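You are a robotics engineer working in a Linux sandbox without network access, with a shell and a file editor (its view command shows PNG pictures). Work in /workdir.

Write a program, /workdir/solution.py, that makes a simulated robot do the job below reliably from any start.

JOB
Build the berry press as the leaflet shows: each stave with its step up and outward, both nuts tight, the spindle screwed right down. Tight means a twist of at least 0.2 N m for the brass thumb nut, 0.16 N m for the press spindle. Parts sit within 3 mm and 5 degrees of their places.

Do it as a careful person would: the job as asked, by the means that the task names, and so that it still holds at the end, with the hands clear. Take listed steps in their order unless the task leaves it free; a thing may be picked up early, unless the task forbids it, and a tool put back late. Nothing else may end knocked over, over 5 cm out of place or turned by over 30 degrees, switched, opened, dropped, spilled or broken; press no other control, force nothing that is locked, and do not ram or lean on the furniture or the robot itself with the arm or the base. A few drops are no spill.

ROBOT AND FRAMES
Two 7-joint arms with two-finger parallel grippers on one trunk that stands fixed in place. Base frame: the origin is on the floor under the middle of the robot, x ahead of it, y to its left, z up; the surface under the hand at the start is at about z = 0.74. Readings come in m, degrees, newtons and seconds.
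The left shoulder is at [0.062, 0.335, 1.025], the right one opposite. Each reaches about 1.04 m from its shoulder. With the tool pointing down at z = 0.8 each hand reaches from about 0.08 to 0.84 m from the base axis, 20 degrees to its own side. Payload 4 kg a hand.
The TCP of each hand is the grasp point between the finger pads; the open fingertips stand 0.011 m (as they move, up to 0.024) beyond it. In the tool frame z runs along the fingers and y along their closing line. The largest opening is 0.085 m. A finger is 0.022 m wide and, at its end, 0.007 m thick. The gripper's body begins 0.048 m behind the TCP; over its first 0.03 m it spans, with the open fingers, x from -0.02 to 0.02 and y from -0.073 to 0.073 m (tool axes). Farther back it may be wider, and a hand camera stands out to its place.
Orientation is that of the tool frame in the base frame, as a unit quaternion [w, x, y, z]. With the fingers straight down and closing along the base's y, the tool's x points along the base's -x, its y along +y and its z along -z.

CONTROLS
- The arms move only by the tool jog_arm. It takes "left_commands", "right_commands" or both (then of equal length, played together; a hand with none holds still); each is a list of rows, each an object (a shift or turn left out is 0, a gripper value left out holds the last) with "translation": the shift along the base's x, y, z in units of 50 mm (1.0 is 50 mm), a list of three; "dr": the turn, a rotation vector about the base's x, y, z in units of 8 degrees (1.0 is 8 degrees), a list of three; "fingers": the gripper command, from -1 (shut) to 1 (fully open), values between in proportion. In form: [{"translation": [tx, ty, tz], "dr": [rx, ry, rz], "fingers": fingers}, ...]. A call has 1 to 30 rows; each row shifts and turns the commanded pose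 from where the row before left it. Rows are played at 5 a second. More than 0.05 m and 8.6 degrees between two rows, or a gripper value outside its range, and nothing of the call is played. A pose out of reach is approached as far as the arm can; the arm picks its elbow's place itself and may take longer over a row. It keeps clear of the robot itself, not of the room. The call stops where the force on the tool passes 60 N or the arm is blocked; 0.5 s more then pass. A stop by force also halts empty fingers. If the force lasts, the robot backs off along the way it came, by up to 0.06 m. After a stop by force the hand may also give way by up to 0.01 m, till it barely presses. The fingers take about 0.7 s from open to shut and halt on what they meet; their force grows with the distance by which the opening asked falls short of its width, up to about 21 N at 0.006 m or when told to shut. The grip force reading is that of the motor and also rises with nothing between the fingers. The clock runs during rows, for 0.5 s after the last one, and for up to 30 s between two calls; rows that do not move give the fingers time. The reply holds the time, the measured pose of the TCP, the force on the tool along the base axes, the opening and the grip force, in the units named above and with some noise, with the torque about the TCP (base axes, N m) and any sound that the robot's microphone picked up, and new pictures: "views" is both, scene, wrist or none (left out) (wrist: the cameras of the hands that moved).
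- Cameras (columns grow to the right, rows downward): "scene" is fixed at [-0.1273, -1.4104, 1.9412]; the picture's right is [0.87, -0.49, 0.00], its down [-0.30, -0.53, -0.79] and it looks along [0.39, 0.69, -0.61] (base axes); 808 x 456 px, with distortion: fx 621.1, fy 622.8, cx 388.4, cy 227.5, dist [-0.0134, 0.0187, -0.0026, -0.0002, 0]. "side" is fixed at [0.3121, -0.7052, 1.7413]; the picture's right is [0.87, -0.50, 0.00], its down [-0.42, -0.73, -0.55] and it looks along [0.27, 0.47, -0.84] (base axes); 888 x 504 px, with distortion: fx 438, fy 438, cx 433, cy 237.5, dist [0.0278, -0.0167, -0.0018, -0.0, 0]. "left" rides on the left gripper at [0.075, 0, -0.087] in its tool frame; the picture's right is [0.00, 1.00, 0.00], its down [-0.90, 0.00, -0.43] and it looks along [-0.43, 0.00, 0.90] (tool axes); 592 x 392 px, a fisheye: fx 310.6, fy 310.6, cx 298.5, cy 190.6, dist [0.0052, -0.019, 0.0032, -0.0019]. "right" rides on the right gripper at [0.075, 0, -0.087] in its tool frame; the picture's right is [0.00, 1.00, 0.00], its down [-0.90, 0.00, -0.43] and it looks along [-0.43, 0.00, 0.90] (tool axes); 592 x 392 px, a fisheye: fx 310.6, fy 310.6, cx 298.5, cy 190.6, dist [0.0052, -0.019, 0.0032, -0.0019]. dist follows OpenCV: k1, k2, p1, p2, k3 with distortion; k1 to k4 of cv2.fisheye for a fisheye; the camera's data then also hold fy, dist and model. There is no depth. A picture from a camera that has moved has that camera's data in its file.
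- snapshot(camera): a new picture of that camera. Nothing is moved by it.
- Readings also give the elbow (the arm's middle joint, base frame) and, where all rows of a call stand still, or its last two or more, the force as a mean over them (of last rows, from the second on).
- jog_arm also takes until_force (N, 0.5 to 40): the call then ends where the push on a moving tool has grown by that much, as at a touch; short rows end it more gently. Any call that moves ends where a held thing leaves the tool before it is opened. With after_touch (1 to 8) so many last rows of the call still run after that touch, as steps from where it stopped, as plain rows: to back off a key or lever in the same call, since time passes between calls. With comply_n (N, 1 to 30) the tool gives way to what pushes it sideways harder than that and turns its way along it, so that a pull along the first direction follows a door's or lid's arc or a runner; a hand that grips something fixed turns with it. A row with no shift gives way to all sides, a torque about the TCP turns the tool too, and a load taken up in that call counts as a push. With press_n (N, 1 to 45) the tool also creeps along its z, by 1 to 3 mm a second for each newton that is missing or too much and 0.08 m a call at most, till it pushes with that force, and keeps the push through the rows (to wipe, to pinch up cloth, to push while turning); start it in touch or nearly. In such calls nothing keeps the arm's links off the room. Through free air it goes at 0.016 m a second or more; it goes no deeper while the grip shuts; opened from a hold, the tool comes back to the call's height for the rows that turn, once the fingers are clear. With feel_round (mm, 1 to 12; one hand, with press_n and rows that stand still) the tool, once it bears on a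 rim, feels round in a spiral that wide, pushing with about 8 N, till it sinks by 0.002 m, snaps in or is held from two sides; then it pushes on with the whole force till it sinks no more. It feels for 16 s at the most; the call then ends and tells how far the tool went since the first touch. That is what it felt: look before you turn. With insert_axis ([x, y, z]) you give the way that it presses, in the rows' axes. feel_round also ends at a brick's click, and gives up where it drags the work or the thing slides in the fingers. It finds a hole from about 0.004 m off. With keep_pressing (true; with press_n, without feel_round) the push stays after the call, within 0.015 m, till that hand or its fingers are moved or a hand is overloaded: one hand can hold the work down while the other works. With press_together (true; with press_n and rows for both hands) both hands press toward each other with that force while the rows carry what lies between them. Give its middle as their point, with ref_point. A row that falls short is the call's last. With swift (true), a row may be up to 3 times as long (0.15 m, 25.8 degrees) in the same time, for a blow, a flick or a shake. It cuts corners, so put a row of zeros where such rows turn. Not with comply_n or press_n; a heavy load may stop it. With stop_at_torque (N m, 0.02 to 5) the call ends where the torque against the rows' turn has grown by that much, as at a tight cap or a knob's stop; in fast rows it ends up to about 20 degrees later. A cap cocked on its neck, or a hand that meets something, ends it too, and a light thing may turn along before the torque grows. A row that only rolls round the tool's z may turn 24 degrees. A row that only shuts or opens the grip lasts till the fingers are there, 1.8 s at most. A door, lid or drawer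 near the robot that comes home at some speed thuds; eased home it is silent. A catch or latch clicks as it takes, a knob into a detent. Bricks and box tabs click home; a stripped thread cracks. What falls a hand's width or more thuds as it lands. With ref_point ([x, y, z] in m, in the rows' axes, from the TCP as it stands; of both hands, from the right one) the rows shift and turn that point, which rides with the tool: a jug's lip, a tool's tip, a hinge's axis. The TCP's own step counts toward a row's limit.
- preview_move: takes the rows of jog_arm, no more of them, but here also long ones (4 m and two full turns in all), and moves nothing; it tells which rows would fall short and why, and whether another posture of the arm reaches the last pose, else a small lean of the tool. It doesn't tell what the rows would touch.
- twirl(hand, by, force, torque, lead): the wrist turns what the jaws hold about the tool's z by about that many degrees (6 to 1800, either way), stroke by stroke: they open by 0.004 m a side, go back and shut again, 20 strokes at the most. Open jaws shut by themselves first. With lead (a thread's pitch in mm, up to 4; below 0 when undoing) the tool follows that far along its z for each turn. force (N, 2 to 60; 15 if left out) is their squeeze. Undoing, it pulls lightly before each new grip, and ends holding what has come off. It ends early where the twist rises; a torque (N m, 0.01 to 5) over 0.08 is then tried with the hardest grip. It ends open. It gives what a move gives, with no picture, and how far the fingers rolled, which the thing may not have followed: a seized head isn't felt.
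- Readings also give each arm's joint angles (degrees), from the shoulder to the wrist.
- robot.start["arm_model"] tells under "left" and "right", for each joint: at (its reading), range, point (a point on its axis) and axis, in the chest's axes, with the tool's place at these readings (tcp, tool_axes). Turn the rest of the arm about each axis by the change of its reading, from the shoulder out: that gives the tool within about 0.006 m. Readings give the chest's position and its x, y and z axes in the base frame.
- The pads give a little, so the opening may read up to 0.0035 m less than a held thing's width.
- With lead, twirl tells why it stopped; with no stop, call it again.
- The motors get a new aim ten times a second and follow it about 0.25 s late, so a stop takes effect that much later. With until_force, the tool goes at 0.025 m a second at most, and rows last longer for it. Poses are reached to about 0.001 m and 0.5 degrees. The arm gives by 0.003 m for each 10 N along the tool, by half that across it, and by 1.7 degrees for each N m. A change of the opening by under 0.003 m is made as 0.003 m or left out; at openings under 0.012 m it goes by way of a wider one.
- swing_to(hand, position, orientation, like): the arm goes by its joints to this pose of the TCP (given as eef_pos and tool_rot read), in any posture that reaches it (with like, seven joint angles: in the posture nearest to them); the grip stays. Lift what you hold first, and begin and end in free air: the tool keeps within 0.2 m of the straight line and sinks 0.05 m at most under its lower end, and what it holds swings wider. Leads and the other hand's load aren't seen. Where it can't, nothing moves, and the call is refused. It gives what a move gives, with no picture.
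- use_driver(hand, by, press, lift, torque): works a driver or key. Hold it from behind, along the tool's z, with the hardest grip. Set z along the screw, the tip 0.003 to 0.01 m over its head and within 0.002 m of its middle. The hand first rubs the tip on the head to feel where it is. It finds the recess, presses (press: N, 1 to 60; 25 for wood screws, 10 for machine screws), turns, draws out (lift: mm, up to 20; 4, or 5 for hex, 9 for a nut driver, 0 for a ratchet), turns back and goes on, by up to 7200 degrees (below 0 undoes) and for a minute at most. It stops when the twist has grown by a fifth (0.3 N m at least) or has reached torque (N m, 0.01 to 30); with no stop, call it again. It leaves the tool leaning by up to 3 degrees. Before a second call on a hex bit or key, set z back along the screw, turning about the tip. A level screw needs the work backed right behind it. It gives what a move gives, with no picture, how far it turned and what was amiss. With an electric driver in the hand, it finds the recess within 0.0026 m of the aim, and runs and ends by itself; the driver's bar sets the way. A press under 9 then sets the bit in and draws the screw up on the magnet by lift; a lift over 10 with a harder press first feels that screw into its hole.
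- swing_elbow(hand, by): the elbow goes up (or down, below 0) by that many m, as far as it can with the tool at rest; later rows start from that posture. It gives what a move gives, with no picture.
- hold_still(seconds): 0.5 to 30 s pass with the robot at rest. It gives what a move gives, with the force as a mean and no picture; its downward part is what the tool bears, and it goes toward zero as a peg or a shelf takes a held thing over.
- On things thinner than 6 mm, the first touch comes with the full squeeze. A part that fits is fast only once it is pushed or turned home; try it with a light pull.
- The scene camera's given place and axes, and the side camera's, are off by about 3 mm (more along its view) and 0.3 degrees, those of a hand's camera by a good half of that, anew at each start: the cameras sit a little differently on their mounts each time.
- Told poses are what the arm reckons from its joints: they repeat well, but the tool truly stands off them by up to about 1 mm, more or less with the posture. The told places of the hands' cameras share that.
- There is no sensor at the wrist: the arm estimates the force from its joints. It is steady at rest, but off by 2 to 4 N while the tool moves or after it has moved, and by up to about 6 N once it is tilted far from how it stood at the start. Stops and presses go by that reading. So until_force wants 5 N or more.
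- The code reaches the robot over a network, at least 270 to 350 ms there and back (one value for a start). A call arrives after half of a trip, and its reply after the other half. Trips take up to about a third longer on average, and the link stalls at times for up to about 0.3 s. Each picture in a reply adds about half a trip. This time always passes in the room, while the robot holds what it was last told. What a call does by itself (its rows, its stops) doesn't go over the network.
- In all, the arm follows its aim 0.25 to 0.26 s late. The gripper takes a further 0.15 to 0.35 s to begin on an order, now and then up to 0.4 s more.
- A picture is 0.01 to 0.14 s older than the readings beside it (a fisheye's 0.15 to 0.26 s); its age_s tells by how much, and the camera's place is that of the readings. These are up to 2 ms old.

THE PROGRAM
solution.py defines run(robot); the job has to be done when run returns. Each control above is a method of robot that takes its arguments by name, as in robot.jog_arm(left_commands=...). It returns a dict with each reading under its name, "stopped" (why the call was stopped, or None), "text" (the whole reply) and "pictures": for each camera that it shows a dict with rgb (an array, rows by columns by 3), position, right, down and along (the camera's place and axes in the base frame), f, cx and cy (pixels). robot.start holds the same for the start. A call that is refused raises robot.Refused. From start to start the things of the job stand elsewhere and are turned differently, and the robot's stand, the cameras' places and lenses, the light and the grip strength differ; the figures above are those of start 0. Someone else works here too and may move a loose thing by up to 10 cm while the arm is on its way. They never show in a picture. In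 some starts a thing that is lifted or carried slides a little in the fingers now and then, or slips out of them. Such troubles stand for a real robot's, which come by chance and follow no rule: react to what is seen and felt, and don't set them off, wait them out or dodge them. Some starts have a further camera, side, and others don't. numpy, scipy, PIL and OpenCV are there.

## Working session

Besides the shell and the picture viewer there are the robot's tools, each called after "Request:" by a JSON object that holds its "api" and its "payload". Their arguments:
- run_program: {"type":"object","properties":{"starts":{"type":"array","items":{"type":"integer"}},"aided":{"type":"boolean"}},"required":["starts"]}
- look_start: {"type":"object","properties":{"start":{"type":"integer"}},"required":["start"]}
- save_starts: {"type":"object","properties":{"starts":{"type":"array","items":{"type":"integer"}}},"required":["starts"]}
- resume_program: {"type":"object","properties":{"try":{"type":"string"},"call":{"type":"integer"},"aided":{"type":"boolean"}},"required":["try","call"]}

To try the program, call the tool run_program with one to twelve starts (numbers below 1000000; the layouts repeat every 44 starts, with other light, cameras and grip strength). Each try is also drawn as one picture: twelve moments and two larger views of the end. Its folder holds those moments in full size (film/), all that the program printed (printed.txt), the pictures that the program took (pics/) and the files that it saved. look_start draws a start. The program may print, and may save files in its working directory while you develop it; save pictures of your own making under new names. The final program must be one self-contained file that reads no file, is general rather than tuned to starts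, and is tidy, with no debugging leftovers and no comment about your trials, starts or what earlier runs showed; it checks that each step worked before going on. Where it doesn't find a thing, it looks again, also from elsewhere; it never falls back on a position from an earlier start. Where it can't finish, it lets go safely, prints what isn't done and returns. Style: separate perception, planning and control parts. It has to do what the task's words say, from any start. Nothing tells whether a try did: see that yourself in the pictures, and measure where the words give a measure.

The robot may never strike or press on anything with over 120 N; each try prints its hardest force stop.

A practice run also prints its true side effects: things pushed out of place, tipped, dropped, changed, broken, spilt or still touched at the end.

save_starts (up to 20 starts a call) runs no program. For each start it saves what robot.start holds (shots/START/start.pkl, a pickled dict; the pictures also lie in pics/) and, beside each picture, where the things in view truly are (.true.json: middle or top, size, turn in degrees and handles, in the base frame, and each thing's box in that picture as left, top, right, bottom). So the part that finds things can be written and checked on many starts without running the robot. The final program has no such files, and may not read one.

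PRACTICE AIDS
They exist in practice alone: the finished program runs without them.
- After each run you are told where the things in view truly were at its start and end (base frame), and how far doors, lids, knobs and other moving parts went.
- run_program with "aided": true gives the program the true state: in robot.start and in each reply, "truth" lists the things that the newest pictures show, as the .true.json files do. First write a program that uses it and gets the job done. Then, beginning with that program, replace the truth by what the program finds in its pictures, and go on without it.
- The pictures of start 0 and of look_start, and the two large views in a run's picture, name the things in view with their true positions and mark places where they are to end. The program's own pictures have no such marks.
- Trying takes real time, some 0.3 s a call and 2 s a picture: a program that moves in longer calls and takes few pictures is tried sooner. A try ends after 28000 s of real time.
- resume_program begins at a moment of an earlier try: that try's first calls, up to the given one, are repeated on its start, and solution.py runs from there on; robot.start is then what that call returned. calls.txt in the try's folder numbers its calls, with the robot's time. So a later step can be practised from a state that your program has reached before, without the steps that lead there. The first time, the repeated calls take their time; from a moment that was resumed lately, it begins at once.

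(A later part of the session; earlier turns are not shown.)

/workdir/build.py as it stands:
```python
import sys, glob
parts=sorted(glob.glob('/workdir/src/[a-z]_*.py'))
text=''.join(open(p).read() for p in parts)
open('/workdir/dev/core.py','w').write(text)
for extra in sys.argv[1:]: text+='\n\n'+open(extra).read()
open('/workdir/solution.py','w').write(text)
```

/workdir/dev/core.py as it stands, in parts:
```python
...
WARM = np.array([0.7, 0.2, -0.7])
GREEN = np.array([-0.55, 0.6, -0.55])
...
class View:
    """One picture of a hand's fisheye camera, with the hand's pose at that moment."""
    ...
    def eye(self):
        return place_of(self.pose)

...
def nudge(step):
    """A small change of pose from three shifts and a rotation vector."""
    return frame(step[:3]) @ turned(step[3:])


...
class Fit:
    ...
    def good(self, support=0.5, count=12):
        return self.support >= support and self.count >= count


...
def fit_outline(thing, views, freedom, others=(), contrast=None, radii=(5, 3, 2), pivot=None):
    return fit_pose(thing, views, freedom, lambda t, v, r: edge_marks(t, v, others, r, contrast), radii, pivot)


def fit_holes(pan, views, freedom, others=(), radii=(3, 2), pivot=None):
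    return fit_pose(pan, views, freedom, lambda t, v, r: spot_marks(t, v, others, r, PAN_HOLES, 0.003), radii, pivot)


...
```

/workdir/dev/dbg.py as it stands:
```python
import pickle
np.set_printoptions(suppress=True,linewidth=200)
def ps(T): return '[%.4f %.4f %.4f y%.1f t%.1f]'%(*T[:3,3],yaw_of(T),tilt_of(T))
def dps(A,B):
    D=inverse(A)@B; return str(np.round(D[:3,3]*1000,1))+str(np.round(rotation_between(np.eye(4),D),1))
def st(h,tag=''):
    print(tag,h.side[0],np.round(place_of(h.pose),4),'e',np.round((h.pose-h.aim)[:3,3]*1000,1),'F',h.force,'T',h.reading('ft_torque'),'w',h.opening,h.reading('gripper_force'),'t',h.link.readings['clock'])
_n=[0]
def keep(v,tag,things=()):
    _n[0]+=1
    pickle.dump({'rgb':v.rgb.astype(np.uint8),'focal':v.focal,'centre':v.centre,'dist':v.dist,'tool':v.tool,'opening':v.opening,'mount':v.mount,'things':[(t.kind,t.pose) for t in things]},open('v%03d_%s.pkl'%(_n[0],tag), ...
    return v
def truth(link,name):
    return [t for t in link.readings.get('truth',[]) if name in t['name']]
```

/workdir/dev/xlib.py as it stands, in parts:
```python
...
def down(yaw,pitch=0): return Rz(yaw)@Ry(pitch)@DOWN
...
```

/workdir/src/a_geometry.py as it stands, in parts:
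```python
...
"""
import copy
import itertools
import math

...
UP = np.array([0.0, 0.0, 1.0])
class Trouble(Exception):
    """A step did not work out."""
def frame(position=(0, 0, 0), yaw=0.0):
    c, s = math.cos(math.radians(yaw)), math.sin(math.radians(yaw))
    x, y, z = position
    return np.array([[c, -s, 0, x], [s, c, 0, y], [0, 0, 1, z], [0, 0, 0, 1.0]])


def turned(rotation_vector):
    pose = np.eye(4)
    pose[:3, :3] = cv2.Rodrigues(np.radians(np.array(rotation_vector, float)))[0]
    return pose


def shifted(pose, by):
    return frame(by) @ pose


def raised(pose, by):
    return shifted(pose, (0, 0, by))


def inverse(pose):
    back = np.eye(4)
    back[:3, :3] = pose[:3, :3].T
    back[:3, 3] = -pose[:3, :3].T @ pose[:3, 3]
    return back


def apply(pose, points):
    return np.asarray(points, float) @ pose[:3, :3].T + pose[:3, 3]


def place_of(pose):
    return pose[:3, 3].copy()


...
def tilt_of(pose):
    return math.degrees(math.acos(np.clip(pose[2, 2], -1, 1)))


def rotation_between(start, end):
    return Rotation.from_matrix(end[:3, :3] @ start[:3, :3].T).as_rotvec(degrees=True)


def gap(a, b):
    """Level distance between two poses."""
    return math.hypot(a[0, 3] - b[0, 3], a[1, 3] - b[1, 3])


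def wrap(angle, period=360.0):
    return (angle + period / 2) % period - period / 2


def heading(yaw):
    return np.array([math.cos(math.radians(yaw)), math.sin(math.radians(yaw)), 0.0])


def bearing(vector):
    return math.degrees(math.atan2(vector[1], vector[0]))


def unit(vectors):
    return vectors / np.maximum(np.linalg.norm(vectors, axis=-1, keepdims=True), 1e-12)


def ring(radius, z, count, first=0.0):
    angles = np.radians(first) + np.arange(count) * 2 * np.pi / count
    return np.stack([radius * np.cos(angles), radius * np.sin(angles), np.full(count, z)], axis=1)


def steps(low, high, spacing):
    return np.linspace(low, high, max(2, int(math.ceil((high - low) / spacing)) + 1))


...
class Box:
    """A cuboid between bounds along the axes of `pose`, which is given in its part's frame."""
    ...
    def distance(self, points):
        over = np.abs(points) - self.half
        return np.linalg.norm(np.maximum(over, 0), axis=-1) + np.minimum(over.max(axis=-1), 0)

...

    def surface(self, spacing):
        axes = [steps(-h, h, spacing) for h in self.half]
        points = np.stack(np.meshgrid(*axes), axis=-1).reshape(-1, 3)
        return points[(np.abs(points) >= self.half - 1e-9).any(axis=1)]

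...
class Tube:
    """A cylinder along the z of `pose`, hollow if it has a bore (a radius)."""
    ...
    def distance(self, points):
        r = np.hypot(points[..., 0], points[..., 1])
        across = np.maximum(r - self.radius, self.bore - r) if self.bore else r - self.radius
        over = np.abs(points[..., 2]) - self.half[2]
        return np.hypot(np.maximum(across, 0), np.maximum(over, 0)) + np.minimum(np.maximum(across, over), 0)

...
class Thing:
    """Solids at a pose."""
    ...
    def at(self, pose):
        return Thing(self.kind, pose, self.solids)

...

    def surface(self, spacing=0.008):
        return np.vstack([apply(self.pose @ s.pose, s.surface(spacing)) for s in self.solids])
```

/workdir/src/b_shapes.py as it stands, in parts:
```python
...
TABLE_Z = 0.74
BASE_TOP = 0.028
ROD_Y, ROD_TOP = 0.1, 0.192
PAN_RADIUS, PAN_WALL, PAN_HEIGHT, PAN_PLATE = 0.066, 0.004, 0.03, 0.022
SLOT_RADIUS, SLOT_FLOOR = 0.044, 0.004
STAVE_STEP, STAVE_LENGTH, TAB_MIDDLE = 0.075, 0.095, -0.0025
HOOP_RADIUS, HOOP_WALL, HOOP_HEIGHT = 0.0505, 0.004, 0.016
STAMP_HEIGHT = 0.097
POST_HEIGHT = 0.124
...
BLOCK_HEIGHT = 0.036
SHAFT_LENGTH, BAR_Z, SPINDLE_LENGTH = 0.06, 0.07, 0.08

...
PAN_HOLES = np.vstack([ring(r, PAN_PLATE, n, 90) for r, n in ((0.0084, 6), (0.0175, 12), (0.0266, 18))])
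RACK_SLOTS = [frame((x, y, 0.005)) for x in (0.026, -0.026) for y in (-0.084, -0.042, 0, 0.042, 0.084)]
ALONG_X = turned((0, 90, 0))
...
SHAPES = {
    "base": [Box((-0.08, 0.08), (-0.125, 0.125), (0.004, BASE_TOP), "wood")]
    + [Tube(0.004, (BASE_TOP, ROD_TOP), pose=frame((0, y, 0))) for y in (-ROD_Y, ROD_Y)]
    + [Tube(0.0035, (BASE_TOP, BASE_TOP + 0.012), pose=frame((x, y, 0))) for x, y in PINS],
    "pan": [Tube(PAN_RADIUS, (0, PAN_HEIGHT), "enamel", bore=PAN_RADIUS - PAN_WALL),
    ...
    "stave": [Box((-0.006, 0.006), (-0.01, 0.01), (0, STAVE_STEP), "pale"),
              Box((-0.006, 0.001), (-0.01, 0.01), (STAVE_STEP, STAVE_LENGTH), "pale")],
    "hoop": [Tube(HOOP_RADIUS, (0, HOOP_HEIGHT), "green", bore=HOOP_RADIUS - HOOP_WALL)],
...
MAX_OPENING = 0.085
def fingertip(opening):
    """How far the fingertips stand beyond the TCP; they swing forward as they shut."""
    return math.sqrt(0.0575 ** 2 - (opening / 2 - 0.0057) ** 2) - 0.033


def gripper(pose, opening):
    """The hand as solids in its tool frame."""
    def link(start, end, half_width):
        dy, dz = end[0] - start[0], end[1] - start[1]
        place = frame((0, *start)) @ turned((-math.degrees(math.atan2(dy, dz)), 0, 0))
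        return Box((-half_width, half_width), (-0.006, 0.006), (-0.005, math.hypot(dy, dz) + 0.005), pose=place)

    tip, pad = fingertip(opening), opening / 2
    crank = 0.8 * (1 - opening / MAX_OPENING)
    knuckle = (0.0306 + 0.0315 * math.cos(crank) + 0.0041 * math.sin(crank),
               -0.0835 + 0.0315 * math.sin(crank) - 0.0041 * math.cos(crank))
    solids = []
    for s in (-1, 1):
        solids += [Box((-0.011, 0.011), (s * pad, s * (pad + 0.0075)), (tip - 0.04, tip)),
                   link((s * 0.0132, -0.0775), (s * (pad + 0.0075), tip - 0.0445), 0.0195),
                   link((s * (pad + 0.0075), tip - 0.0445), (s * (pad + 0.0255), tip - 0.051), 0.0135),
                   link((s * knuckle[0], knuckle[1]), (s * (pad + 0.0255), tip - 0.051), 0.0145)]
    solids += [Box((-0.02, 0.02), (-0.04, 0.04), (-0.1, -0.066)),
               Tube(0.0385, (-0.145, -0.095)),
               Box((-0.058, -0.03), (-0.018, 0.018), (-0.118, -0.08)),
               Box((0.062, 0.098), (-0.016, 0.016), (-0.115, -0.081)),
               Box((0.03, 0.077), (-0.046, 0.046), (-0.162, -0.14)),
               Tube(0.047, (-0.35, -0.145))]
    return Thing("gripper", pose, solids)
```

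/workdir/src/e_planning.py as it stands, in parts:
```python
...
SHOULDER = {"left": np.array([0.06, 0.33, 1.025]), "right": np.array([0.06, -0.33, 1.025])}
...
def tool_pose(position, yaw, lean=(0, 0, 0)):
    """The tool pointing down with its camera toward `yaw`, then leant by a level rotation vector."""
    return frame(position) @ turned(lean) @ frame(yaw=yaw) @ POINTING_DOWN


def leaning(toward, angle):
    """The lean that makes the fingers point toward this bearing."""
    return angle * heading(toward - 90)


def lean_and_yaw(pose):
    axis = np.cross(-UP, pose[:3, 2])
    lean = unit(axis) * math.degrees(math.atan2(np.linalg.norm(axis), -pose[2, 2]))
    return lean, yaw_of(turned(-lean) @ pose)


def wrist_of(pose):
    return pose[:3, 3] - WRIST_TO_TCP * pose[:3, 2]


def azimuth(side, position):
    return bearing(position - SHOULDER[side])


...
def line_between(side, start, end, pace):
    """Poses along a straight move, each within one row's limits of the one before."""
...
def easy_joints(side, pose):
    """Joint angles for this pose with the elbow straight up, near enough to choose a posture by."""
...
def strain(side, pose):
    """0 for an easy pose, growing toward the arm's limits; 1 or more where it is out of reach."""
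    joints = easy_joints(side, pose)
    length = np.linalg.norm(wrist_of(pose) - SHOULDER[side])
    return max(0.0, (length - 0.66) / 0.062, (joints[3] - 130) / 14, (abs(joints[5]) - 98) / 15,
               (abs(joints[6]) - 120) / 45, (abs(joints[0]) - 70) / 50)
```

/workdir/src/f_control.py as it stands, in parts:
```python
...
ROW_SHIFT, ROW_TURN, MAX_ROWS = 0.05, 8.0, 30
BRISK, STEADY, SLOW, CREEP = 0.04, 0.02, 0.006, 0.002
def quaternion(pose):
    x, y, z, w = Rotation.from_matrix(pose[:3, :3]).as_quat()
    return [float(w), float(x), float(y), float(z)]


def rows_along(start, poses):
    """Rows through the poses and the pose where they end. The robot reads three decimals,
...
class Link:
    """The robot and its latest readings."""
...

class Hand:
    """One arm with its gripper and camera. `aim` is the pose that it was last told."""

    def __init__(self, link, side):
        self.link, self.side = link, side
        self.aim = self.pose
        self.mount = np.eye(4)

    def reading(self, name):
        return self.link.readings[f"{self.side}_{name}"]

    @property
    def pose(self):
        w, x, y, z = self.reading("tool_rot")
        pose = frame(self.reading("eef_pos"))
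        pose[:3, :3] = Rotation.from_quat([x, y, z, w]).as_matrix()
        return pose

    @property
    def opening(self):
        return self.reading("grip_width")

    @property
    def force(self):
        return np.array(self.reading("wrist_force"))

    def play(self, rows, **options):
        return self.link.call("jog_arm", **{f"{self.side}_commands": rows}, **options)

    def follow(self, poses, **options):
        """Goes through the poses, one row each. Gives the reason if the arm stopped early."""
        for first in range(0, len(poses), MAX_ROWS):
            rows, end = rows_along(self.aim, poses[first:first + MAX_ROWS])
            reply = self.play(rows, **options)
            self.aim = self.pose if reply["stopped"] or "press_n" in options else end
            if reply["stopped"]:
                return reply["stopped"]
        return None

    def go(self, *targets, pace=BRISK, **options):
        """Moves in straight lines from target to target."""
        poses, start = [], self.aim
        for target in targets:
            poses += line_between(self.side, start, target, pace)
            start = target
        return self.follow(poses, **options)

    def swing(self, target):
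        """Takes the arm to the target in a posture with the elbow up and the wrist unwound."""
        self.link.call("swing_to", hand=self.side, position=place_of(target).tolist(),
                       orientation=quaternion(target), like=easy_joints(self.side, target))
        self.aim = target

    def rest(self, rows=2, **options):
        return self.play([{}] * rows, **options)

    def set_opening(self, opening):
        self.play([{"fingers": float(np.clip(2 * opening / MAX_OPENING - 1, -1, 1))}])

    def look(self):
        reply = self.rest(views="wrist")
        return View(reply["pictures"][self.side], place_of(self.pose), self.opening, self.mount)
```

```bash
cd /workdir && python3 - <<'EOF'
p='src/a_geometry.py'; s=open(p).read()
s=s.replace("import copy\nimport itertools","import copy\nimport functools\nimport itertools")
s=s.replace('''def place_of(pose):''','''def backed(pose, by):
    """The tool drawn back along its own axis."""
    return pose @ frame((0, 0, -by))


def place_of(pose):''')
s=s.replace('''    def surface(self, spacing):
        axes =''','''    @functools.lru_cache(maxsize=2000)
    def surface(self, spacing):
        axes =''')
s=s.replace('''    def surface(self, spacing):
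        radii =''','''    @functools.lru_cache(maxsize=2000)
    def surface(self, spacing):
        radii =''')
s=s.replace('''    def surface(self, spacing=0.008):
        return np.vstack([apply(self.pose @ s.pose, s.surface(spacing)) for s in self.solids])
''','''    def surface(self, spacing=0.008):
        return np.vstack([apply(self.pose @ s.pose, s.surface(spacing)) for s in self.solids])


def joined(main, *more):
    """Several things as one, at the pose of the first."""
    solids = list(main.solids)
    for thing in more:
        for solid in map(copy.copy, thing.solids):
            solid.pose = inverse(main.pose) @ thing.pose @ solid.pose
            solids.append(solid)
    return Thing(main.kind, main.pose, solids)
''')
open(p,'w').write(s)

p='src/b_shapes.py'; s=open(p).read()
s=s.replace('(0.004, BASE_TOP), "wood")]','(0.004, BASE_TOP - 0.0035), "wood")]')
s=s.replace("Tube(0.0035, (BASE_TOP, BASE_TOP + 0.012)","Tube(0.004, (BASE_TOP, BASE_TOP + PIN_HEIGHT)")
s=s.replace("BASE_TOP = 0.028","BASE_TOP, PIN_HEIGHT = 0.028, 0.012")
s=s.replace('''              Box((-0.006, 0.001), (-0.01, 0.01), (STAVE_STEP, STAVE_LENGTH), "pale")],''','''              Box((-0.006, 0.001), (-0.01, 0.01), (STAVE_STEP, STAVE_LENGTH - 0.003), "pale"),
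              Box((-0.006, -0.002), (-0.01, 0.01), (STAVE_LENGTH - 0.003, STAVE_LENGTH), "pale")],''')
s=s.replace('''def gripper(pose, opening):
    """The hand as solids in its tool frame."""
''','''def gripper(pose, opening):
    return Thing("gripper", pose, gripper_solids(round(opening, 3)))


@functools.lru_cache(maxsize=None)
def gripper_solids(opening):
    """The hand in its tool frame; the first nine solids are those that its camera sees."""
''')
s=s.replace('    return Thing("gripper", pose, solids)','    return solids')
s=s.replace("RACK_SLOTS =","PAN_SLOTS = [frame(yaw=36 * k) @ frame((SLOT_RADIUS, 0, SLOT_FLOOR)) for k in range(10)]\nRACK_SLOTS =")
open(p,'w').write(s)
EOF
cat > src/d_scene.py <<'EOF'


class Scene:
    """What is known of the table and of the things on it, by name. Held things are not in it."""

    def __init__(self):
        self.things = {}

    def __getitem__(self, name):
        return self.things[name]

    def others(self, *names):
        return [thing for name, thing in self.things.items() if name not in names]

    def obstacles(self, *names):
        return np.vstack([thing.surface() for thing in self.others(*names)])
EOF
cat >> src/e_planning.py <<'EOF'


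def effort(side, pose):
    """How little the arm likes this pose; infinite out of reach."""
    load = strain(side, pose)
    turn = wrap(lean_and_yaw(pose)[1] - azimuth(side, wrist_of(pose)))
    return math.inf if load >= 1 else load ** 2 + 0.3 * (turn / 180) ** 2 + 0.3 * ((180 - tilt_of(pose)) / 45) ** 2


def clearance(body, pose, points):
    """The least distance of a body, given in the frame of the tool at `pose`, from the points and the table."""
    local = apply(inverse(pose), points)
    local = local[(np.abs(local[:, :2]).max(axis=1) < 0.16) & (local[:, 2] < 0.16)]
    room = body.at(pose @ body.pose).surface(0.03)[:, 2].min() - TABLE_Z
    return min(room, body.distance(local).min()) if len(local) else room


def within_reach(side, pose):
    inward = -0.01 * heading(azimuth(side, wrist_of(pose)))
    for _ in range(30):
        if np.linalg.norm(wrist_of(pose) - SHOULDER[side]) < 0.718:
            break
        pose = shifted(pose, inward)
    return pose


def route(side, start, end, body, points, margin=0.02):
    """Corners of a way from start to end that keeps the body off the points: up, across and down."""
    def passable(a, b, room):
        return all(strain(side, pose) < 1.1 and clearance(body, pose, points) >= room
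                   for pose in line_between(side, a, b, 0.015))

    def corner(pose, height):
        return within_reach(side, raised(pose, max(0.0, height - pose[2, 3])))

    if passable(start, end, margin) and clearance(body, start, points) >= margin:
        return [end]
    near_start, near_end = (min(0.004, clearance(body, pose, points) - 0.001) for pose in (start, end))
    for room in (margin, 0.4 * margin):
        for height in np.arange(min(start[2, 3], end[2, 3]), 1.16, 0.02):
            a, b = corner(start, height), corner(end, height)
            if (clearance(body, a, points) >= room and clearance(body, b, points) >= room and passable(a, b, room)
                    and passable(start, a, near_start) and passable(b, end, near_end)):
                return [a, b, end]
    raise Trouble("there is no free way for the hand")


class Grip:
    """A tool pose in a part's frame. The tool's axis runs through `centre`, leant about the closing
    line, and the fingertips end `beyond` it. The fingers come `play` wider than the part is there."""

    def __init__(self, centre, beyond, yaw, lean, width, play):
        self.pose = backed(tool_pose(centre, yaw, leaning(yaw, lean)), fingertip(width) - beyond)
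        self.width, self.opening = width, width + play


ALL_ROUND = range(0, 360, 30)
RIM_MIDDLE, HOOP_MIDDLE = PAN_RADIUS - PAN_WALL / 2, HOOP_RADIUS - HOOP_WALL / 2


def above_table(lean, height=0.0025):
    """The height of the fingertips' middle at which their lower corner stays clear."""
    return height + 0.011 * abs(math.sin(math.radians(lean)))


def fitting_grips(kind):
    """Grips with which a part can be put into its place."""
    if kind == "pan":
        return [Grip(RIM_MIDDLE * heading(a) + 0.015 * UP, 0, a + turn, 0, PAN_WALL, 0.01)
                for a in (36, 144, 180, 216, 324) for turn in (-90, 90)]
    if kind == "stave":
        return [Grip((TAB_MIDDLE, 0, STAVE_STEP + 0.003), 0, yaw, 0, 0.007, 0.012) for yaw in (-90, 90)]
    if kind == "hoop":
        return [Grip(HOOP_MIDDLE * heading(a) + 0.009 * UP, 0, a + turn, 0, HOOP_WALL, 0.012)
                for a in ALL_ROUND for turn in (-90, 90)]
    if kind == "stamp":
        return [Grip((0, 0, STAMP_HEIGHT - 0.008), 0.01, yaw, 0, 0.026, 0.014) for yaw in ALL_ROUND]
    if kind == "post":
        return [Grip((0, 0, POST_HEIGHT - 0.02), 0.01, yaw, 0, 0.03, 0.016) for yaw in ALL_ROUND]
    if kind == "beam":
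        return [Grip((0, 0, above_table(0)), 0, yaw, 0, 0.032, 0.016) for yaw in (0, 180)]
    if kind == "nut":
        return [Grip((0, 0, above_table(0)), 0, yaw, 0, 0.025, 0.014) for yaw in ALL_ROUND]
    return [Grip((0, 0, BAR_Z), 0.009, yaw, 0, BAR_LENGTH, 0.014) for yaw in (0, 180)]


def moving_grips(kind):
    """Grips with which an upright part can be set down elsewhere; leaning ones reach farther."""
    leans = (0, 15, 30, 45)
    if kind == "hoop":
        return [Grip(HOOP_MIDDLE * heading(a) + above_table(lean) * UP, 0, a + turn, lean, HOOP_WALL, 0.012)
                for a in ALL_ROUND for turn in (-90, 90) for lean in leans]
    if kind == "stamp":
        return [Grip((0, 0, STAMP_HEIGHT - 0.02), 0.01, yaw, lean, 0.026, 0.014) for yaw in ALL_ROUND for lean in leans]
    if kind == "post":
        return [Grip((0, 0, POST_HEIGHT - 0.02), 0.01, yaw, lean, 0.03, 0.016) for yaw in ALL_ROUND for lean in leans]
    if kind == "beam":
        return [Grip((0, 0, above_table(lean)), 0, yaw, lean, 0.032, 0.016) for yaw in (0, 180) for lean in leans]
    if kind == "nut":
        return [Grip((0, 0, above_table(lean)), 0, yaw, lean, 0.025, 0.014) for yaw in ALL_ROUND for lean in leans]
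    return fitting_grips(kind) if kind == "pan" else []


def passing_grips(kind):
    """Grips from the side that leave a part's top free for the other hand."""
    leans = (60, 75, 90, 105, 120, -60, -75, -90, -105, -120)
    if kind == "stave":
        return [Grip((0, 0, 0.045), beyond, yaw, lean, width, 0.012) for lean in leans
                for yaw, width, beyond in ((0, 0.02, 0.002), (180, 0.02, 0.002), (90, 0.012, 0.006), (-90, 0.012, 0.006))]
    if kind == "post":
        return [Grip((0, 0, 0.055), 0.009, yaw, lean, 0.03, 0.016) for yaw in ALL_ROUND for lean in leans]
    if kind == "stamp":
        return [Grip((0, 0, 0.04), 0.009, yaw, lean, 0.026, 0.016) for yaw in ALL_ROUND for lean in leans]
    if kind == "spindle":
        return [Grip((0, 0, 0.038), 0.005, yaw, lean, 0.012, 0.014) for yaw in (0, 180) for lean in leans]
    return []


def turns_of(pose, kind):
    """The poses in which a part looks and works just as at `pose`."""
    yaws = {"pan": (0,), "stave": (0,), "beam": (0, 180)}.get(kind, ALL_ROUND)
    return [pose @ frame(yaw=yaw) for yaw in yaws]


def has_room(pose, opening, points, room=0.003):
    """Whether the hand can stand at this pose and come to it along its axis."""
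    hand = gripper(np.eye(4), opening)
    return all(clearance(hand, backed(pose, by), points) >= (room if by else 0.5 * room) for by in (0, 0.02, 0.05))


def choose_goal(side, held, opening, goals, rise, points):
    """The easiest of the goals for a part that is at `held` in the tool frame and comes down by `rise`."""
    back = inverse(held)
    costs = [max(effort(side, goal @ back), effort(side, raised(goal @ back, rise))) for goal in goals]
    for index in np.argsort(costs):
        if math.isfinite(costs[index]) and has_room(goals[index] @ back, opening, points):
            return goals[index], costs[index]
    return None, math.inf


def choose_grip(thing, grips, points, follow_up, sides=tuple(SHOULDER)):
    """The hand and grip that take the thing most easily. `follow_up(side, grip)` is the cost of what comes after."""
    options = []
    for side, grip in itertools.product(sides, grips):
        pose = thing.pose @ grip.pose
        cost = max(effort(side, pose), effort(side, raised(pose, 0.03)))
        if math.isfinite(cost) and pose[2, 2] < 0.1:
            options.append((cost, side, grip))
    best = (math.inf, None, None)
    for cost, side, grip in sorted(options, key=lambda option: option[0]):
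        if cost >= best[0]:
            break
        pose = thing.pose @ grip.pose
        if has_room(pose, grip.opening, points):
            cramped = max(0.0, 0.012 - gripper(pose, grip.opening).distance(points).min()) / 0.03
            total = cost + cramped + follow_up(side, grip)
            if total < best[0]:
                best = (total, side, grip)
    return best[1:]
EOF
sed -i 's/^SHAFT_LENGTH, BAR_Z, SPINDLE_LENGTH = 0.06, 0.07, 0.08/SHAFT_LENGTH, BAR_Z, BAR_LENGTH, SPINDLE_LENGTH = 0.06, 0.07, 0.056, 0.08/' src/b_shapes.py
python3 - <<'EOF'
p='/workdir/src/f_control.py'; s=open(p).read()
s=s[:s.index("class Hand:")]+'''class Hand:
    """One arm with its gripper and camera.

    `aim` is the pose that it was last told; `load` is the thing that it holds, in the tool frame.
    """

    def __init__(self, link, side):
        self.link, self.side = link, side
        self.aim = self.pose
        self.mount = np.eye(4)
        self.load, self.load_name, self.grip = None, None, None

    def reading(self, name):
        return self.link.readings[f"{self.side}_{name}"]

    @property
    def pose(self):
        w, x, y, z = self.reading("tool_rot")
        pose = frame(self.reading("eef_pos"))
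        pose[:3, :3] = Rotation.from_quat([x, y, z, w]).as_matrix()
        return pose

    @property
    def opening(self):
        return self.reading("grip_width")

    @property
    def force(self):
        return np.array(self.reading("wrist_force"))

    @property
    def body(self):
        """The gripper with its load, in the tool frame."""
        return joined(gripper(np.eye(4), self.opening), *([self.load] if self.load else []))

    @property
    def carried(self):
        """The load where it is in the room."""
        return self.load.at(self.pose @ self.load.pose)

    def pose_for(self, goal):
        """The tool's pose that brings the load to this goal."""
        return goal @ inverse(self.load.pose)

    def holds(self, width):
        return max(0.002, width - 0.004) < self.opening < width + 0.003

    def play(self, rows, **options):
        return self.link.call("jog_arm", **{f"{self.side}_commands": rows}, **options)

    def follow(self, poses, **options):
        """Goes through the poses, one row each. Gives the reason if the arm stopped early."""
        for first in range(0, len(poses), MAX_ROWS):
            rows, end = rows_along(self.aim, poses[first:first + MAX_ROWS])
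            reply = self.play(rows, **options)
            self.aim = self.pose if reply["stopped"] or "press_n" in options else end
            if reply["stopped"]:
                return reply["stopped"]
        return None

    def go(self, *targets, pace=BRISK, **options):
        """Moves in straight lines from target to target."""
        poses, start = [], self.aim
        for target in targets:
            poses += line_between(self.side, start, target, pace)
            start = target
        return self.follow(poses, **options)

    def move(self, *targets, pace=BRISK):
        """Moves through free air, and makes sure that the hand arrives."""
        for _ in range(2):
            stopped = self.go(*targets, pace=pace)
            if stopped:
                raise Trouble(f"the {self.side} hand {stopped}")
            if (np.linalg.norm(place_of(self.pose) - place_of(self.aim)) < 0.003
                    and np.linalg.norm(rotation_between(self.pose, self.aim)) < 2):
                return
            self.aim, targets = self.pose, targets[-1:]
        raise Trouble(f"the {self.side} hand falls short of its aim")

    def settle(self, target, point=(0, 0, 0), tolerance=0.0004):
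        """Trims the aim till a point in the tool frame is over the place that it has at `target`."""
        for _ in range(4):
            miss = (apply(self.pose, point) - apply(target, point)) * (1, 1, 0)
            if np.linalg.norm(miss) < tolerance:
                return
            self.go(shifted(self.aim, -0.9 * miss))

    def touch(self, way, force=6.0, pace=CREEP):
        """Shifts the hand by `way` or till it meets something. True if it did."""
        start, along = self.aim, unit(np.asarray(way, float))
        stopped = self.go(shifted(start, way), pace=pace, until_force=force)
        if stopped and "row's line" in stopped:
            self.aim = shifted(start, along * (along @ (place_of(self.pose) - place_of(start))))
        return bool(stopped)

    def swing(self, target):
        """Takes the arm to the target in a posture with the elbow up and the wrist unwound."""
        self.link.call("swing_to", hand=self.side, position=place_of(target).tolist(),
                       orientation=quaternion(target), like=easy_joints(self.side, target))
        self.aim = target

    def rest(self, rows=2, **options):
        return self.play([{}] * rows, **options)

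    def set_opening(self, opening):
        self.play([{"fingers": float(np.clip(2 * opening / MAX_OPENING - 1, -1, 1))}])

    def look(self):
        reply = self.rest(views="wrist")
        return View(reply["pictures"][self.side], place_of(self.pose), self.opening, self.mount)
'''
open(p,'w').write(s)
EOF
cat > src/g_skills.py <<'EOF'


PARK = {"left": tool_pose((0.24, 0.5, 1.08), 45), "right": tool_pose((0.24, -0.5, 1.08), -45)}
HOVER = 0.05
ON_TABLE = (0.004, 0.004, 0, 0, 0, 4)
IN_HAND = (0.0015, 0.0008, 0.001, 1.0, 2.0, 0.5)
CONTRAST = {"base": WARM, "stave": WARM, "stamp": WARM, "post": WARM, "nut": WARM, "rack": WARM, "block": WARM,
            "hoop": GREEN, "beam": GREEN}
SEARCH = np.vstack([[(0, 0, 0)] * 2, ring(1, 0, 4), ring(1.5, 0, 4, 45), ring(2.2, 0, 8)])


class Worker:
    """The two hands' skills: travelling, looking closely, taking, seating and letting go."""

    def __init__(self, robot):
        self.link = Link(robot)
        self.hands = {side: Hand(self.link, side) for side in SHOULDER}
        self.scene = Scene()

    def partner(self, hand):
        return self.hands["left" if hand.side == "right" else "right"]

    def travel(self, hand, target):
        other = self.partner(hand)
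        points = np.vstack([self.scene.obstacles(), other.body.at(other.pose).surface(0.012)])
        hand.move(*route(hand.side, hand.aim, target, hand.body, points))

    def park(self, hand):
        if gap(hand.aim, PARK[hand.side]) > 0.02:
            self.travel(hand, PARK[hand.side])

    def use(self, side):
        """This hand, with the other one out of its way."""
        hand = self.hands[side]
        self.park(self.partner(hand))
        return hand

    def measure(self, name, views, freedom=ON_TABLE, hidden_by=()):
        """Fits a thing that stands or lies on something level; the scene takes the result if it is good."""
        thing, others = self.scene[name], self.scene.others(name) + list(hidden_by)
        pivot = frame(place_of(thing.pose))
        if thing.kind == "pan":
            fit = fit_holes(thing, views, freedom, others, (4, 3, 2), pivot)
        else:
            fit = fit_outline(thing, views, freedom, others, CONTRAST.get(thing.kind), (8, 4, 3, 2), pivot)
        if fit.good():
            thing.pose = fit.pose
        return fit

    def measure_load(self, hand, view):
        """Finds how the load sits in the fingers. False if the picture does not show that well."""
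        thing = hand.load.at(view.tool @ hand.load.pose)
        pivot = view.tool @ frame((0, 0, fingertip(hand.opening) - 0.008))
        if thing.kind == "pan":
            fit = fit_holes(thing, [view], (0.003, 0.003, 0.003, 4, 4, 3), (), (6, 4, 3, 2), pivot)
        else:
            fit = fit_outline(thing, [view], IN_HAND, self.scene.others(), CONTRAST.get(thing.kind), (6, 4, 3, 2), pivot)
        if fit.good():
            hand.load.pose = inverse(view.tool) @ fit.pose
        return fit.good()

    def take(self, hand, name, grip, draw=0.03):
        """Grips a thing after a close look at it and lifts it by `draw`."""
        thing = self.scene[name]
        hand.set_opening(grip.opening)
        self.travel(hand, within_reach(hand.side, backed(thing.pose @ grip.pose, HOVER)))
        if not self.measure(name, [hand.look()]).good():
            raise Trouble(f"the {name} is not where it was")
        pose = thing.pose @ grip.pose
        near = backed(pose, 0.022)
        hand.move(near)
        hand.settle(near)
        if hand.touch(0.022 * pose[:3, 2], 10, SLOW):
            hand.move(backed(hand.aim, HOVER))
            raise Trouble(f"the fingers met something on the way to the {name}")
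        self.close_on(hand, name, grip)
        hand.move(raised(hand.aim, draw), pace=0.01)

    def close_on(self, hand, name, grip):
        hand.set_opening(0)
        if not hand.holds(grip.width):
            hand.set_opening(grip.opening)
            hand.move(backed(hand.aim, HOVER), pace=STEADY)
            raise Trouble(f"the fingers did not get hold of the {name}")
        thing = self.scene.things.pop(name)
        miss = inverse(hand.pose) @ thing.pose @ grip.pose
        held = frame((miss[0, 3], 0, miss[2, 3])) @ inverse(grip.pose)
        hand.load, hand.load_name, hand.grip = thing.at(held), name, grip

    def let_go(self, hand, pose=None, draw=0.035):
        """Opens and draws back. The scene gets the load at `pose`, else where the hand had it."""
        self.scene.things[hand.load_name] = hand.carried if pose is None else hand.load.at(pose)
        hand.load = None
        hand.set_opening(hand.grip.width + 0.009)
        hand.move(backed(hand.aim, draw), pace=0.01)

    def seat(self, hand, locate, entry, enough, step=0.001, force=6):
        """Lowers the load into a close fit, trying round about where it catches.

        `locate()` looks and gives the load's goal. It can first catch at the height `entry`
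        over that goal, and is taken to be in once it is less than `enough` over it.
        """
        for attempt, offset in enumerate(SEARCH):
            if attempt in (0, 1, 6, 10):
                goal = locate()
            hover = raised(hand.pose_for(shifted(goal, offset * step)), entry + 0.003)
            hand.move(raised(hover, 0.003), hover, pace=0.01)
            hand.settle(hover, place_of(hand.load.pose))
            hand.touch(-(entry + 0.003 - enough + 0.004) * UP, force)
            if hand.carried.pose[2, 3] - goal[2, 3] < enough:
                return goal
            hand.move(raised(hand.aim, hover[2, 3] + 0.003 - hand.aim[2, 3]), pace=SLOW)
        raise Trouble(f"the {hand.load_name} does not go into its place")
EOF
cat > src/h_job.py <<'EOF'


# =====================================================================================
# The job
# =====================================================================================

class Job(Worker):
    """The leaflet's steps."""

    def obtain(self, name, goals, rise):
        """Gets a part into a hand with a grip that suits one of its goals. Gives the hand and that goal."""
        thing, points = self.scene[name], self.scene.obstacles(name)

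        def placing(side, grip):
            return choose_goal(side, inverse(grip.pose), grip.width + 0.009, goals, rise, points)

        side, grip = choose_grip(thing, fitting_grips(thing.kind), points, lambda s, g: placing(s, g)[1])
        if side is None:
            raise Trouble(f"no hand can bring the {name} to its place")
        hand = self.use(side)
        self.take(hand, name, grip)
        return hand, placing(side, grip)[0]

    def fit_stave(self, name, slot):
        pan = self.scene["pan"]
        hand, goal = self.obtain(name, [pan.pose @ PAN_SLOTS[slot]], 0.1)
        lookout = raised(hand.pose_for(goal), STAVE_LENGTH + 0.012)
        lookout = shifted(lookout, (place_of(pan.pose) - place_of(goal) + 0.02 * lookout[:3, 0]) * (1, 1, 0))

        def locate():
            self.travel(hand, lookout)
            view = hand.look()
            if not (self.measure_load(hand, view) and self.measure("pan", [view], hidden_by=[hand.carried]).good()):
                raise Trouble("the stave or the pan is not seen well")
            place = pan.pose @ PAN_SLOTS[slot]
            hand.move(raised(hand.pose_for(place), STAVE_LENGTH + 0.008), raised(hand.pose_for(place), 0.03), pace=STEADY)
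            return place

        goal = self.seat(hand, locate, PAN_PLATE - SLOT_FLOOR, 0.012)
        hand.touch(-0.012 * UP)
        self.let_go(hand, goal)
EOF
cat > dev/h/common.py <<'EOF'
import time,os
def tb(link,*names):
    r=link.call('snapshot',camera='scene')
    print([(t['centre'],t['yaw'],t['tilt']) for t in r.get('truth',[]) if any(n in t['name'] for n in names)])
def view_pose(point,yaw,h,back=0.03):
    return tool_pose(np.array([point[0],point[1],h])-back*heading(yaw),yaw)
CALLS=[0]; JOB=[None]; LOG=open('log.txt','w'); T0=time.time()
def log(*a): print('[%d]'%CALLS[0],*a,file=LOG,flush=True)
def say(*a): print('[%d]'%CALLS[0],*a); log(*a)
_call=Link.call
def call(self,control,**k):
    CALLS[0]+=1
    r=_call(self,control,**k)
    if r.get('stopped') and 'as much as was asked' not in r['stopped']: log('STOP',control,r['stopped'])
    if r.get('sound') or 'sound' in r['text'] or 'heard' in r['text']: log('SOUND',[l for l in r['text'].split('\n') if 'sound' in l or 'heard' in l])
    return r
Link.call=call
_look=Hand.look
def look(self):
    v=_look(self); j=JOB[0]; _n[0]=CALLS[0]-1
    keep(v,self.side[0],(j.scene.others()+[h.carried if h is not self else h.load.at(v.tool@h.load.pose) for h in j.hands.values() if h.load]) if j else [])
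    return v
Hand.look=look
_fit=fit_pose
def fit_pose(thing,views,*a,**k):
    f=_fit(thing,views,*a,**k); log('fit',thing.kind,dps(thing.pose,f.pose),'%.2f'%f.support,f.count); return f
_touch=Hand.touch
def touch(self,way,*a,**k):
    z=self.pose[2,3]; r=_touch(self,way,*a,**k); log('touch',np.round(np.array(way)*1000,1),r,'went %.1f'%(1000*(self.pose[2,3]-z)),ps(self.carried.pose) if self.load else ps(self.pose),self.force); return r
Hand.touch=touch
def save(job,tag):
    d=dict(calls=CALLS[0],things={n:(t.kind,t.pose) for n,t in job.scene.things.items()},
           hands={s:dict(aim=h.aim,mount=h.mount,load=h.load and (h.load.kind,h.load.pose),name=h.load_name,grip=h.grip and h.grip.__dict__) for s,h in job.hands.items()},
           scene={k:v for k,v in job.scene.__dict__.items() if k!='things'},
           job={k:v for k,v in job.__dict__.items() if k not in('link','hands','scene')})
    pickle.dump(d,open('s_%s.pkl'%tag,'wb')); log('saved',tag,'clock',job.link.readings['clock'],'real %.0f'%(time.time()-T0))
def restore(job,run,tag):
    import glob
    d=pickle.load(open(glob.glob('/workdir/runs/%03d_*/s_%s.pkl'%(run,tag))[0],'rb')); CALLS[0]=d['calls']; JOB[0]=job
    job.scene.things={n:Thing(k,p) for n,(k,p) in d['things'].items()}; job.scene.__dict__.update(d['scene']); job.__dict__.update(d['job'])
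    for s,e in d['hands'].items():
        h=job.hands[s]; h.aim,h.mount,h.load_name=e['aim'],e['mount'],e['name']; h.load=e['load'] and Thing(*e['load'])
        if e['grip']: h.grip=Grip.__new__(Grip); h.grip.__dict__.update(e['grip'])
EOF
cat > dev/h/p8.py <<'EOF'
def run(robot):
    job=Job(robot); JOB[0]=job; CALLS[0]=92
    L,R=job.hands['left'],job.hands['right']
    L.mount=nudge(np.array([-0.0006,0.0002,-0.0026,0,0,0])); R.mount=nudge(np.array([-0.0006,0.0004,-0.0021,0,0,0]))
    T=job.scene.things; f=lambda x,y,yaw=0,z=0.74:frame((x+0.001,y,z),yaw)
    T['base']=Thing('base',f(0.5086,0.0368,188.7)); T['pan']=Thing('pan',f(0.5086,0.0384,-170.5,0.768)); T['rack']=Thing('rack',f(0.5805,-0.2305,174))
    for i,s in enumerate(RACK_SLOTS): T['stave%d'%i]=Thing('stave',T['rack'].pose@s)
    T['hoop']=Thing('hoop',f(0.5967,0.4733)); T['stamp']=Thing('stamp',f(0.3772,0.3714)); T['post0']=Thing('post',f(0.4126,0.4547)); T['post1']=Thing('post',f(0.4235,0.212))
    T['beam']=Thing('beam',f(0.349,0.056,73)); T['nut0']=Thing('nut',f(0.438,-0.1406)); T['nut1']=Thing('nut',f(0.475,-0.187)); T['block']=Thing('block',f(0.4229,-0.324))
    d=np.array([0.341-0.334,-0.293+0.224,0]); T['spindle']=Thing('spindle',f(0.334,-0.224,bearing(d),0.746)@turned((0,88,0)))
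    for i,k in enumerate((3,4,5,6,7,8,9,0,1,2)):
        job.fit_stave('stave%d'%i,k); save(job,'stave%d'%i)
    job.park(R); save(job,'staves')
    tb(job.link,'pan','base','stave')
EOF
python3 build.py dev/dbg.py dev/h/common.py dev/h/p8.py
```

```text
(no output)
```

Request:
{"api": "resume_program", "payload": {"try": "012_start5", "call": 92, "aided": true}}

```text
start 5: the program ran to its end; ended at 581 s after 216 calls; force stops 0; side effects: none; picture: runs/020_start5/film.png
truly, at the start (base frame, m): press base middle [0.576, 0.033, 0.836], turned -92.0 degrees; juice pan middle [0.543, 0.297, 0.755], turned -95.0 degrees; basket stave middle [0.564, -0.144, 0.792], turned -96.0 degrees; basket stave middle [0.559, -0.186, 0.792], turned -96.0 degrees; basket stave middle [0.555, -0.228, 0.792], turned -96.0 degrees; basket stave middle [0.55, -0.269, 0.792], turned -96.0 degrees; basket stave middle [0.546, -0.311, 0.792], turned -96.0 degrees; basket stave middle [0.616, -0.15, 0.792], turned -96.0 degrees; basket stave middle [0.611, -0.192, 0.792], turned -96.0 degrees; basket stave middle [0.607, -0.233, 0.792], turned -96.0 degrees; basket stave middle [0.602, -0.275, 0.792], turned -96.0 degrees; basket stave middle [0.597, -0.317, 0.792], turned -96.0 degrees; green hoop middle [0.598, 0.473, 0.748], turned 63.0 degrees; press stamp middle [0.378, 0.372, 0.788], turned -66.0 degrees; press post middle [0.424, 0.212, 0.802], turned -5.0 degrees; press post middle [0.414, 0.455, 0.802], turned 87.0 degrees
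truly, at the end (base frame, m): press base middle [0.51, 0.037, 0.836], turned -81.0 degrees; juice pan middle [0.494, 0.036, 0.783], turned -80.0 degrees; basket stave middle [0.531, 0.0, 0.819], turned 28.0 degrees; basket stave middle [0.55, 0.019, 0.819], turned 64.0 degrees; basket stave middle [0.553, 0.047, 0.819], turned 100.0 degrees; basket stave middle [0.541, 0.07, 0.819], turned 136.0 degrees; basket stave middle [0.516, 0.083, 0.819], turned 172.0 degrees; basket stave middle [0.489, 0.078, 0.819], turned -152.0 degrees; basket stave middle [0.471, 0.058, 0.819], turned -116.0 degrees; basket stave middle [0.467, 0.032, 0.819], turned -80.0 degrees; basket stave middle [0.48, 0.008, 0.819], turned -44.0 degrees; basket stave middle [0.504, -0.005, 0.819], turned -8.0 degrees; green hoop middle [0.598, 0.473, 0.748], turned 63.0 degrees; press stamp middle [0.378, 0.372, 0.788], turned -66.0 degrees; press post middle [0.424, 0.212, 0.802], turned -5.0 degrees; press post middle [0.414, 0.455, 0.802], turned 87.0 degrees
[([0.51, 0.037, 0.836], -81.0, 0), ([0.494, 0.036, 0.783], -80.0, 0), ([0.531, 0.0, 0.819], 28.0, 0), ([0.55, 0.019, 0.819], 64.0, 0), ([0.553, 0.047, 0.819], 100.0, 0), ([0.541, 0.07, 0.819], 136.0, 0), ([0.516, 0.083, 0.819], 172.0, 0), ([0.489, 0.078, 0.819], -152.0, 0), ([0.471, 0.058, 0.819], -116.0, 0), ([0.467, 0.032, 0.819], -80.0, 0), ([0.48, 0.008, 0.819], -44.0, 0), ([0.504, -0.005, 0.819], -8.0, 0)]
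```

```bash
cd /workdir; cut -c1-150 runs/020*/log.txt | head -70
```

```text
[96] fit stave [1.2 0.3 0. ][0.  0.  1.7] 0.90 123
[102] touch [  0.   0. -22.] False went -22.2 [0.5666 -0.1450 0.8461 y-94.3 t179.7] [ 0.6 -0.2  1.2]
[106] fit stave [ 1.  -1.4 -0.1][-1.  -0.9  0. ] 0.73 115
[106] fit pan [-0.2 -0.3  0. ][0. 0. 0.] 1.00 60
[112] touch [ -0.  -0. -13.] False went -12.1 [0.5302 -0.0011 0.7795 y-62.3 t0.2] [1.4 0.6 1.7]
[113] touch [ -0.  -0. -12.] True went -7.5 [0.5301 -0.0010 0.7720 y-62.3 t0.2] [-0.9  0.2  2.2]
[115] saved stave0 clock 234.5 real 15
[118] fit stave [1.3 0.3 0. ][0.  0.  0.6] 0.97 123
[121] touch [  0.   0. -22.] False went -21.8 [0.5608 -0.1870 0.8473 y-95.1 t179.7] [1.7 2.6 0.7]
[125] fit stave [-0.8 -0.1  0.1][0.4 0.5 0. ] 0.93 111
[125] fit pan [-0.3 -0.3  0. ][0.  0.  0.3] 1.00 58
[132] touch [ -0.  -0. -13.] False went -12.5 [0.5494 0.0193 0.7804 y-26.0 t0.2] [2.4 1.9 3. ]
[133] touch [ -0.  -0. -12.] True went -8.1 [0.5491 0.0198 0.7723 y-26.0 t0.4] [0.9 0.2 3.3]
[135] saved stave1 clock 272.2 real 28
[138] fit stave [1.7 0.1 0. ][0.  0.  2.4] 0.82 125
[144] touch [  0.   0. -22.] False went -22.4 [0.5566 -0.2282 0.8475 y-93.7 t179.7] [1.4 0.6 0.3]
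[149] fit stave [-0.5 -0.1 -0.1][0.2 0.2 0. ] 0.88 112
[149] fit pan [ 0.  -0.1  0. ][0.  0.  0.1] 1.00 54
[153] touch [ -0.  -0. -13.] False went -13.0 [0.5532 0.0464 0.7800 y9.9 t0.2] [0.3 0.4 2.7]
[154] touch [ -0.  -0. -12.] False went -8.2 [0.5529 0.0466 0.7718 y9.9 t0.2] [0.1 0.7 7.7]
[156] saved stave2 clock 313.6 real 43
[159] fit stave [ 1.2 -0.5  0. ][ 0.   0.  -0.4] 0.98 127
[163] touch [  0.   0. -22.] False went -22.8 [0.5520 -0.2687 0.8477 y83.9 t179.4] [-0.1  1.3  1. ]
[167] fit stave [-1.5  1.3 -0.1][0.5 1.1 0. ] 0.91 112
[167] fit pan [-0.4  0.2  0. ][ 0.  0. -0.] 0.96 48
[174] touch [ -0.  -0. -13.] True went -4.5 [0.5413 0.0712 0.7896 y46.1 t0.1] [0.4 1.6 3.2]
[177] fit stave [ 0.2 -0.   0. ][-0. -0.  0.] 0.88 112
[177] fit pan [0.1 0.2 0. ][0.  0.  0.1] 1.00 46
[183] touch [ -0.  -0. -13.] False went -12.6 [0.5399 0.0702 0.7802 y46.0 t0.3] [1.5 2.5 3.2]
[184] touch [ -0.  -0. -12.] True went -8.4 [0.5402 0.0703 0.7718 y46.0 t0.3] [1.3 0.5 4.4]
[186] saved stave3 clock 363.6 real 62
[189] fit stave [ 1.6 -0.9  0. ][ 0.   0.  -1.1] 0.82 128
[195] touch [  0.   0. -22.] False went -22.0 [0.5474 -0.3106 0.8476 y83.2 t179.7] [-0.5 -1.8  2.4]
[199] fit stave [-0.8 -0.4  0.1][-0.4  0.6  0. ] 0.67 114
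[199] fit pan [-0.2  0.   0. ][ 0.   0.  -0.1] 0.98 44
[206] touch [ -0.  -0. -13.] False went -12.6 [0.5166 0.0814 0.7807 y81.8 t0.3] [2.  1.5 3.5]
[207] touch [ -0.  -0. -12.] True went -8.7 [0.5161 0.0815 0.7720 y81.8 t0.3] [ 1.8 -0.7  4.1]
[209] saved stave4 clock 403.4 real 76
[212] fit stave [ 1.1 -0.2  0. ][ 0.   0.  -1.4] 0.94 128
[218] touch [  0.   0. -22.] False went -23.0 [0.6173 -0.1496 0.8468 y82.7 t179.6] [0.1 0.  1.8]
[222] fit stave [-1.7 -0.5 -0.2][-0.4  1.3  0. ] 0.80 112
[222] fit pan [0.7 0.  0. ][0.  0.  0.3] 1.00 44
[226] touch [ -0.  -0. -13.] False went -12.7 [0.4896 0.0771 0.7806 y118.1 t0.0] [ 1.2 -0.1  0.9]
[227] touch [ -0.  -0. -12.] False went -8.7 [0.4901 0.0772 0.7719 y118.1 t0.0] [-0.3 -0.3  5.8]
[229] saved stave5 clock 437.8 real 89
[232] fit stave [ 1.4 -0.4  0. ][ 0.   0.  -1.1] 0.88 127
[238] touch [  0.   0. -22.] False went -22.5 [0.6127 -0.1912 0.8477 y83.0 t179.7] [ 0.8 -0.7  1.6]
[242] fit stave [0.3 1.2 0.1][ 0.3 -0.2  0. ] 0.87 115
[242] fit pan [ 0.2 -0.3  0. ][0. 0. 0.] 1.00 46
[247] touch [ -0.  -0. -13.] False went -12.8 [0.4699 0.0580 0.7813 y154.2 t0.4] [2.3 1.5 2.3]
[248] touch [ -0.  -0. -12.] False went -9.2 [0.4703 0.0580 0.7721 y154.2 t0.3] [ 1.5 -0.7  6.1]
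[250] saved stave6 clock 472.5 real 102
[253] fit stave [ 1.5 -0.2  0. ][ 0.   0.  -0.3] 0.98 127
[259] touch [  0.   0. -22.] False went -21.7 [0.6082 -0.2329 0.8492 y83.9 t179.5] [1.4 0.9 0.4]
[264] fit stave [-0.5 -0.1 -0.1][-0.5  0.5  0. ] 0.96 114
[264] fit pan [-0.2 -0.2  0. ][ 0.   0.  -0.3] 1.00 46
[268] touch [ -0.  -0. -13.] False went -13.3 [0.4661 0.0309 0.7797 y-170.0 t0.2] [0.9 1.  2.1]
[269] touch [ -0.  -0. -12.] False went -8.0 [0.4669 0.0317 0.7717 y-170.0 t0.1] [ 0.1 -1.5  6.4]
[271] saved stave7 clock 508.0 real 116
[274] fit stave [ 1.6 -0.5  0. ][ 0.   0.  -1.1] 0.98 128
[277] touch [  0.   0. -22.] False went -22.9 [0.6033 -0.2739 0.8472 y83.1 t179.8] [1.3 0.1 2.5]
[281] fit stave [-0.1  0.2 -0.3][-0.3  0.2  0. ] 0.96 112
[281] fit pan [0.2 0.2 0. ][ 0.  0. -0.] 1.00 46
[285] touch [ -0.  -0. -13.] False went -13.1 [0.4790 0.0072 0.7804 y-133.9 t0.3] [1.3 0.5 1.6]
[286] touch [ -0.  -0. -12.] True went -8.8 [0.4794 0.0075 0.7716 y-133.9 t0.3] [ 1.2 -0.2  3.2]
[288] saved stave8 clock 539.4 real 130
[292] fit stave [ 1.8 -0.1  0. ][0.  0.  0.4] 0.96 127
[295] touch [  0.   0. -22.] False went -22.3 [0.5998 -0.3164 0.8477 y-95.4 t179.8] [-1.1 -0.7  0.5]
[299] fit stave [-0.4 -0.6  0.1][-0.7  0.2  0. ] 0.98 115
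[299] fit pan [-0.5  0.1  0. ][ 0.  0. -0.] 1.00 48
```

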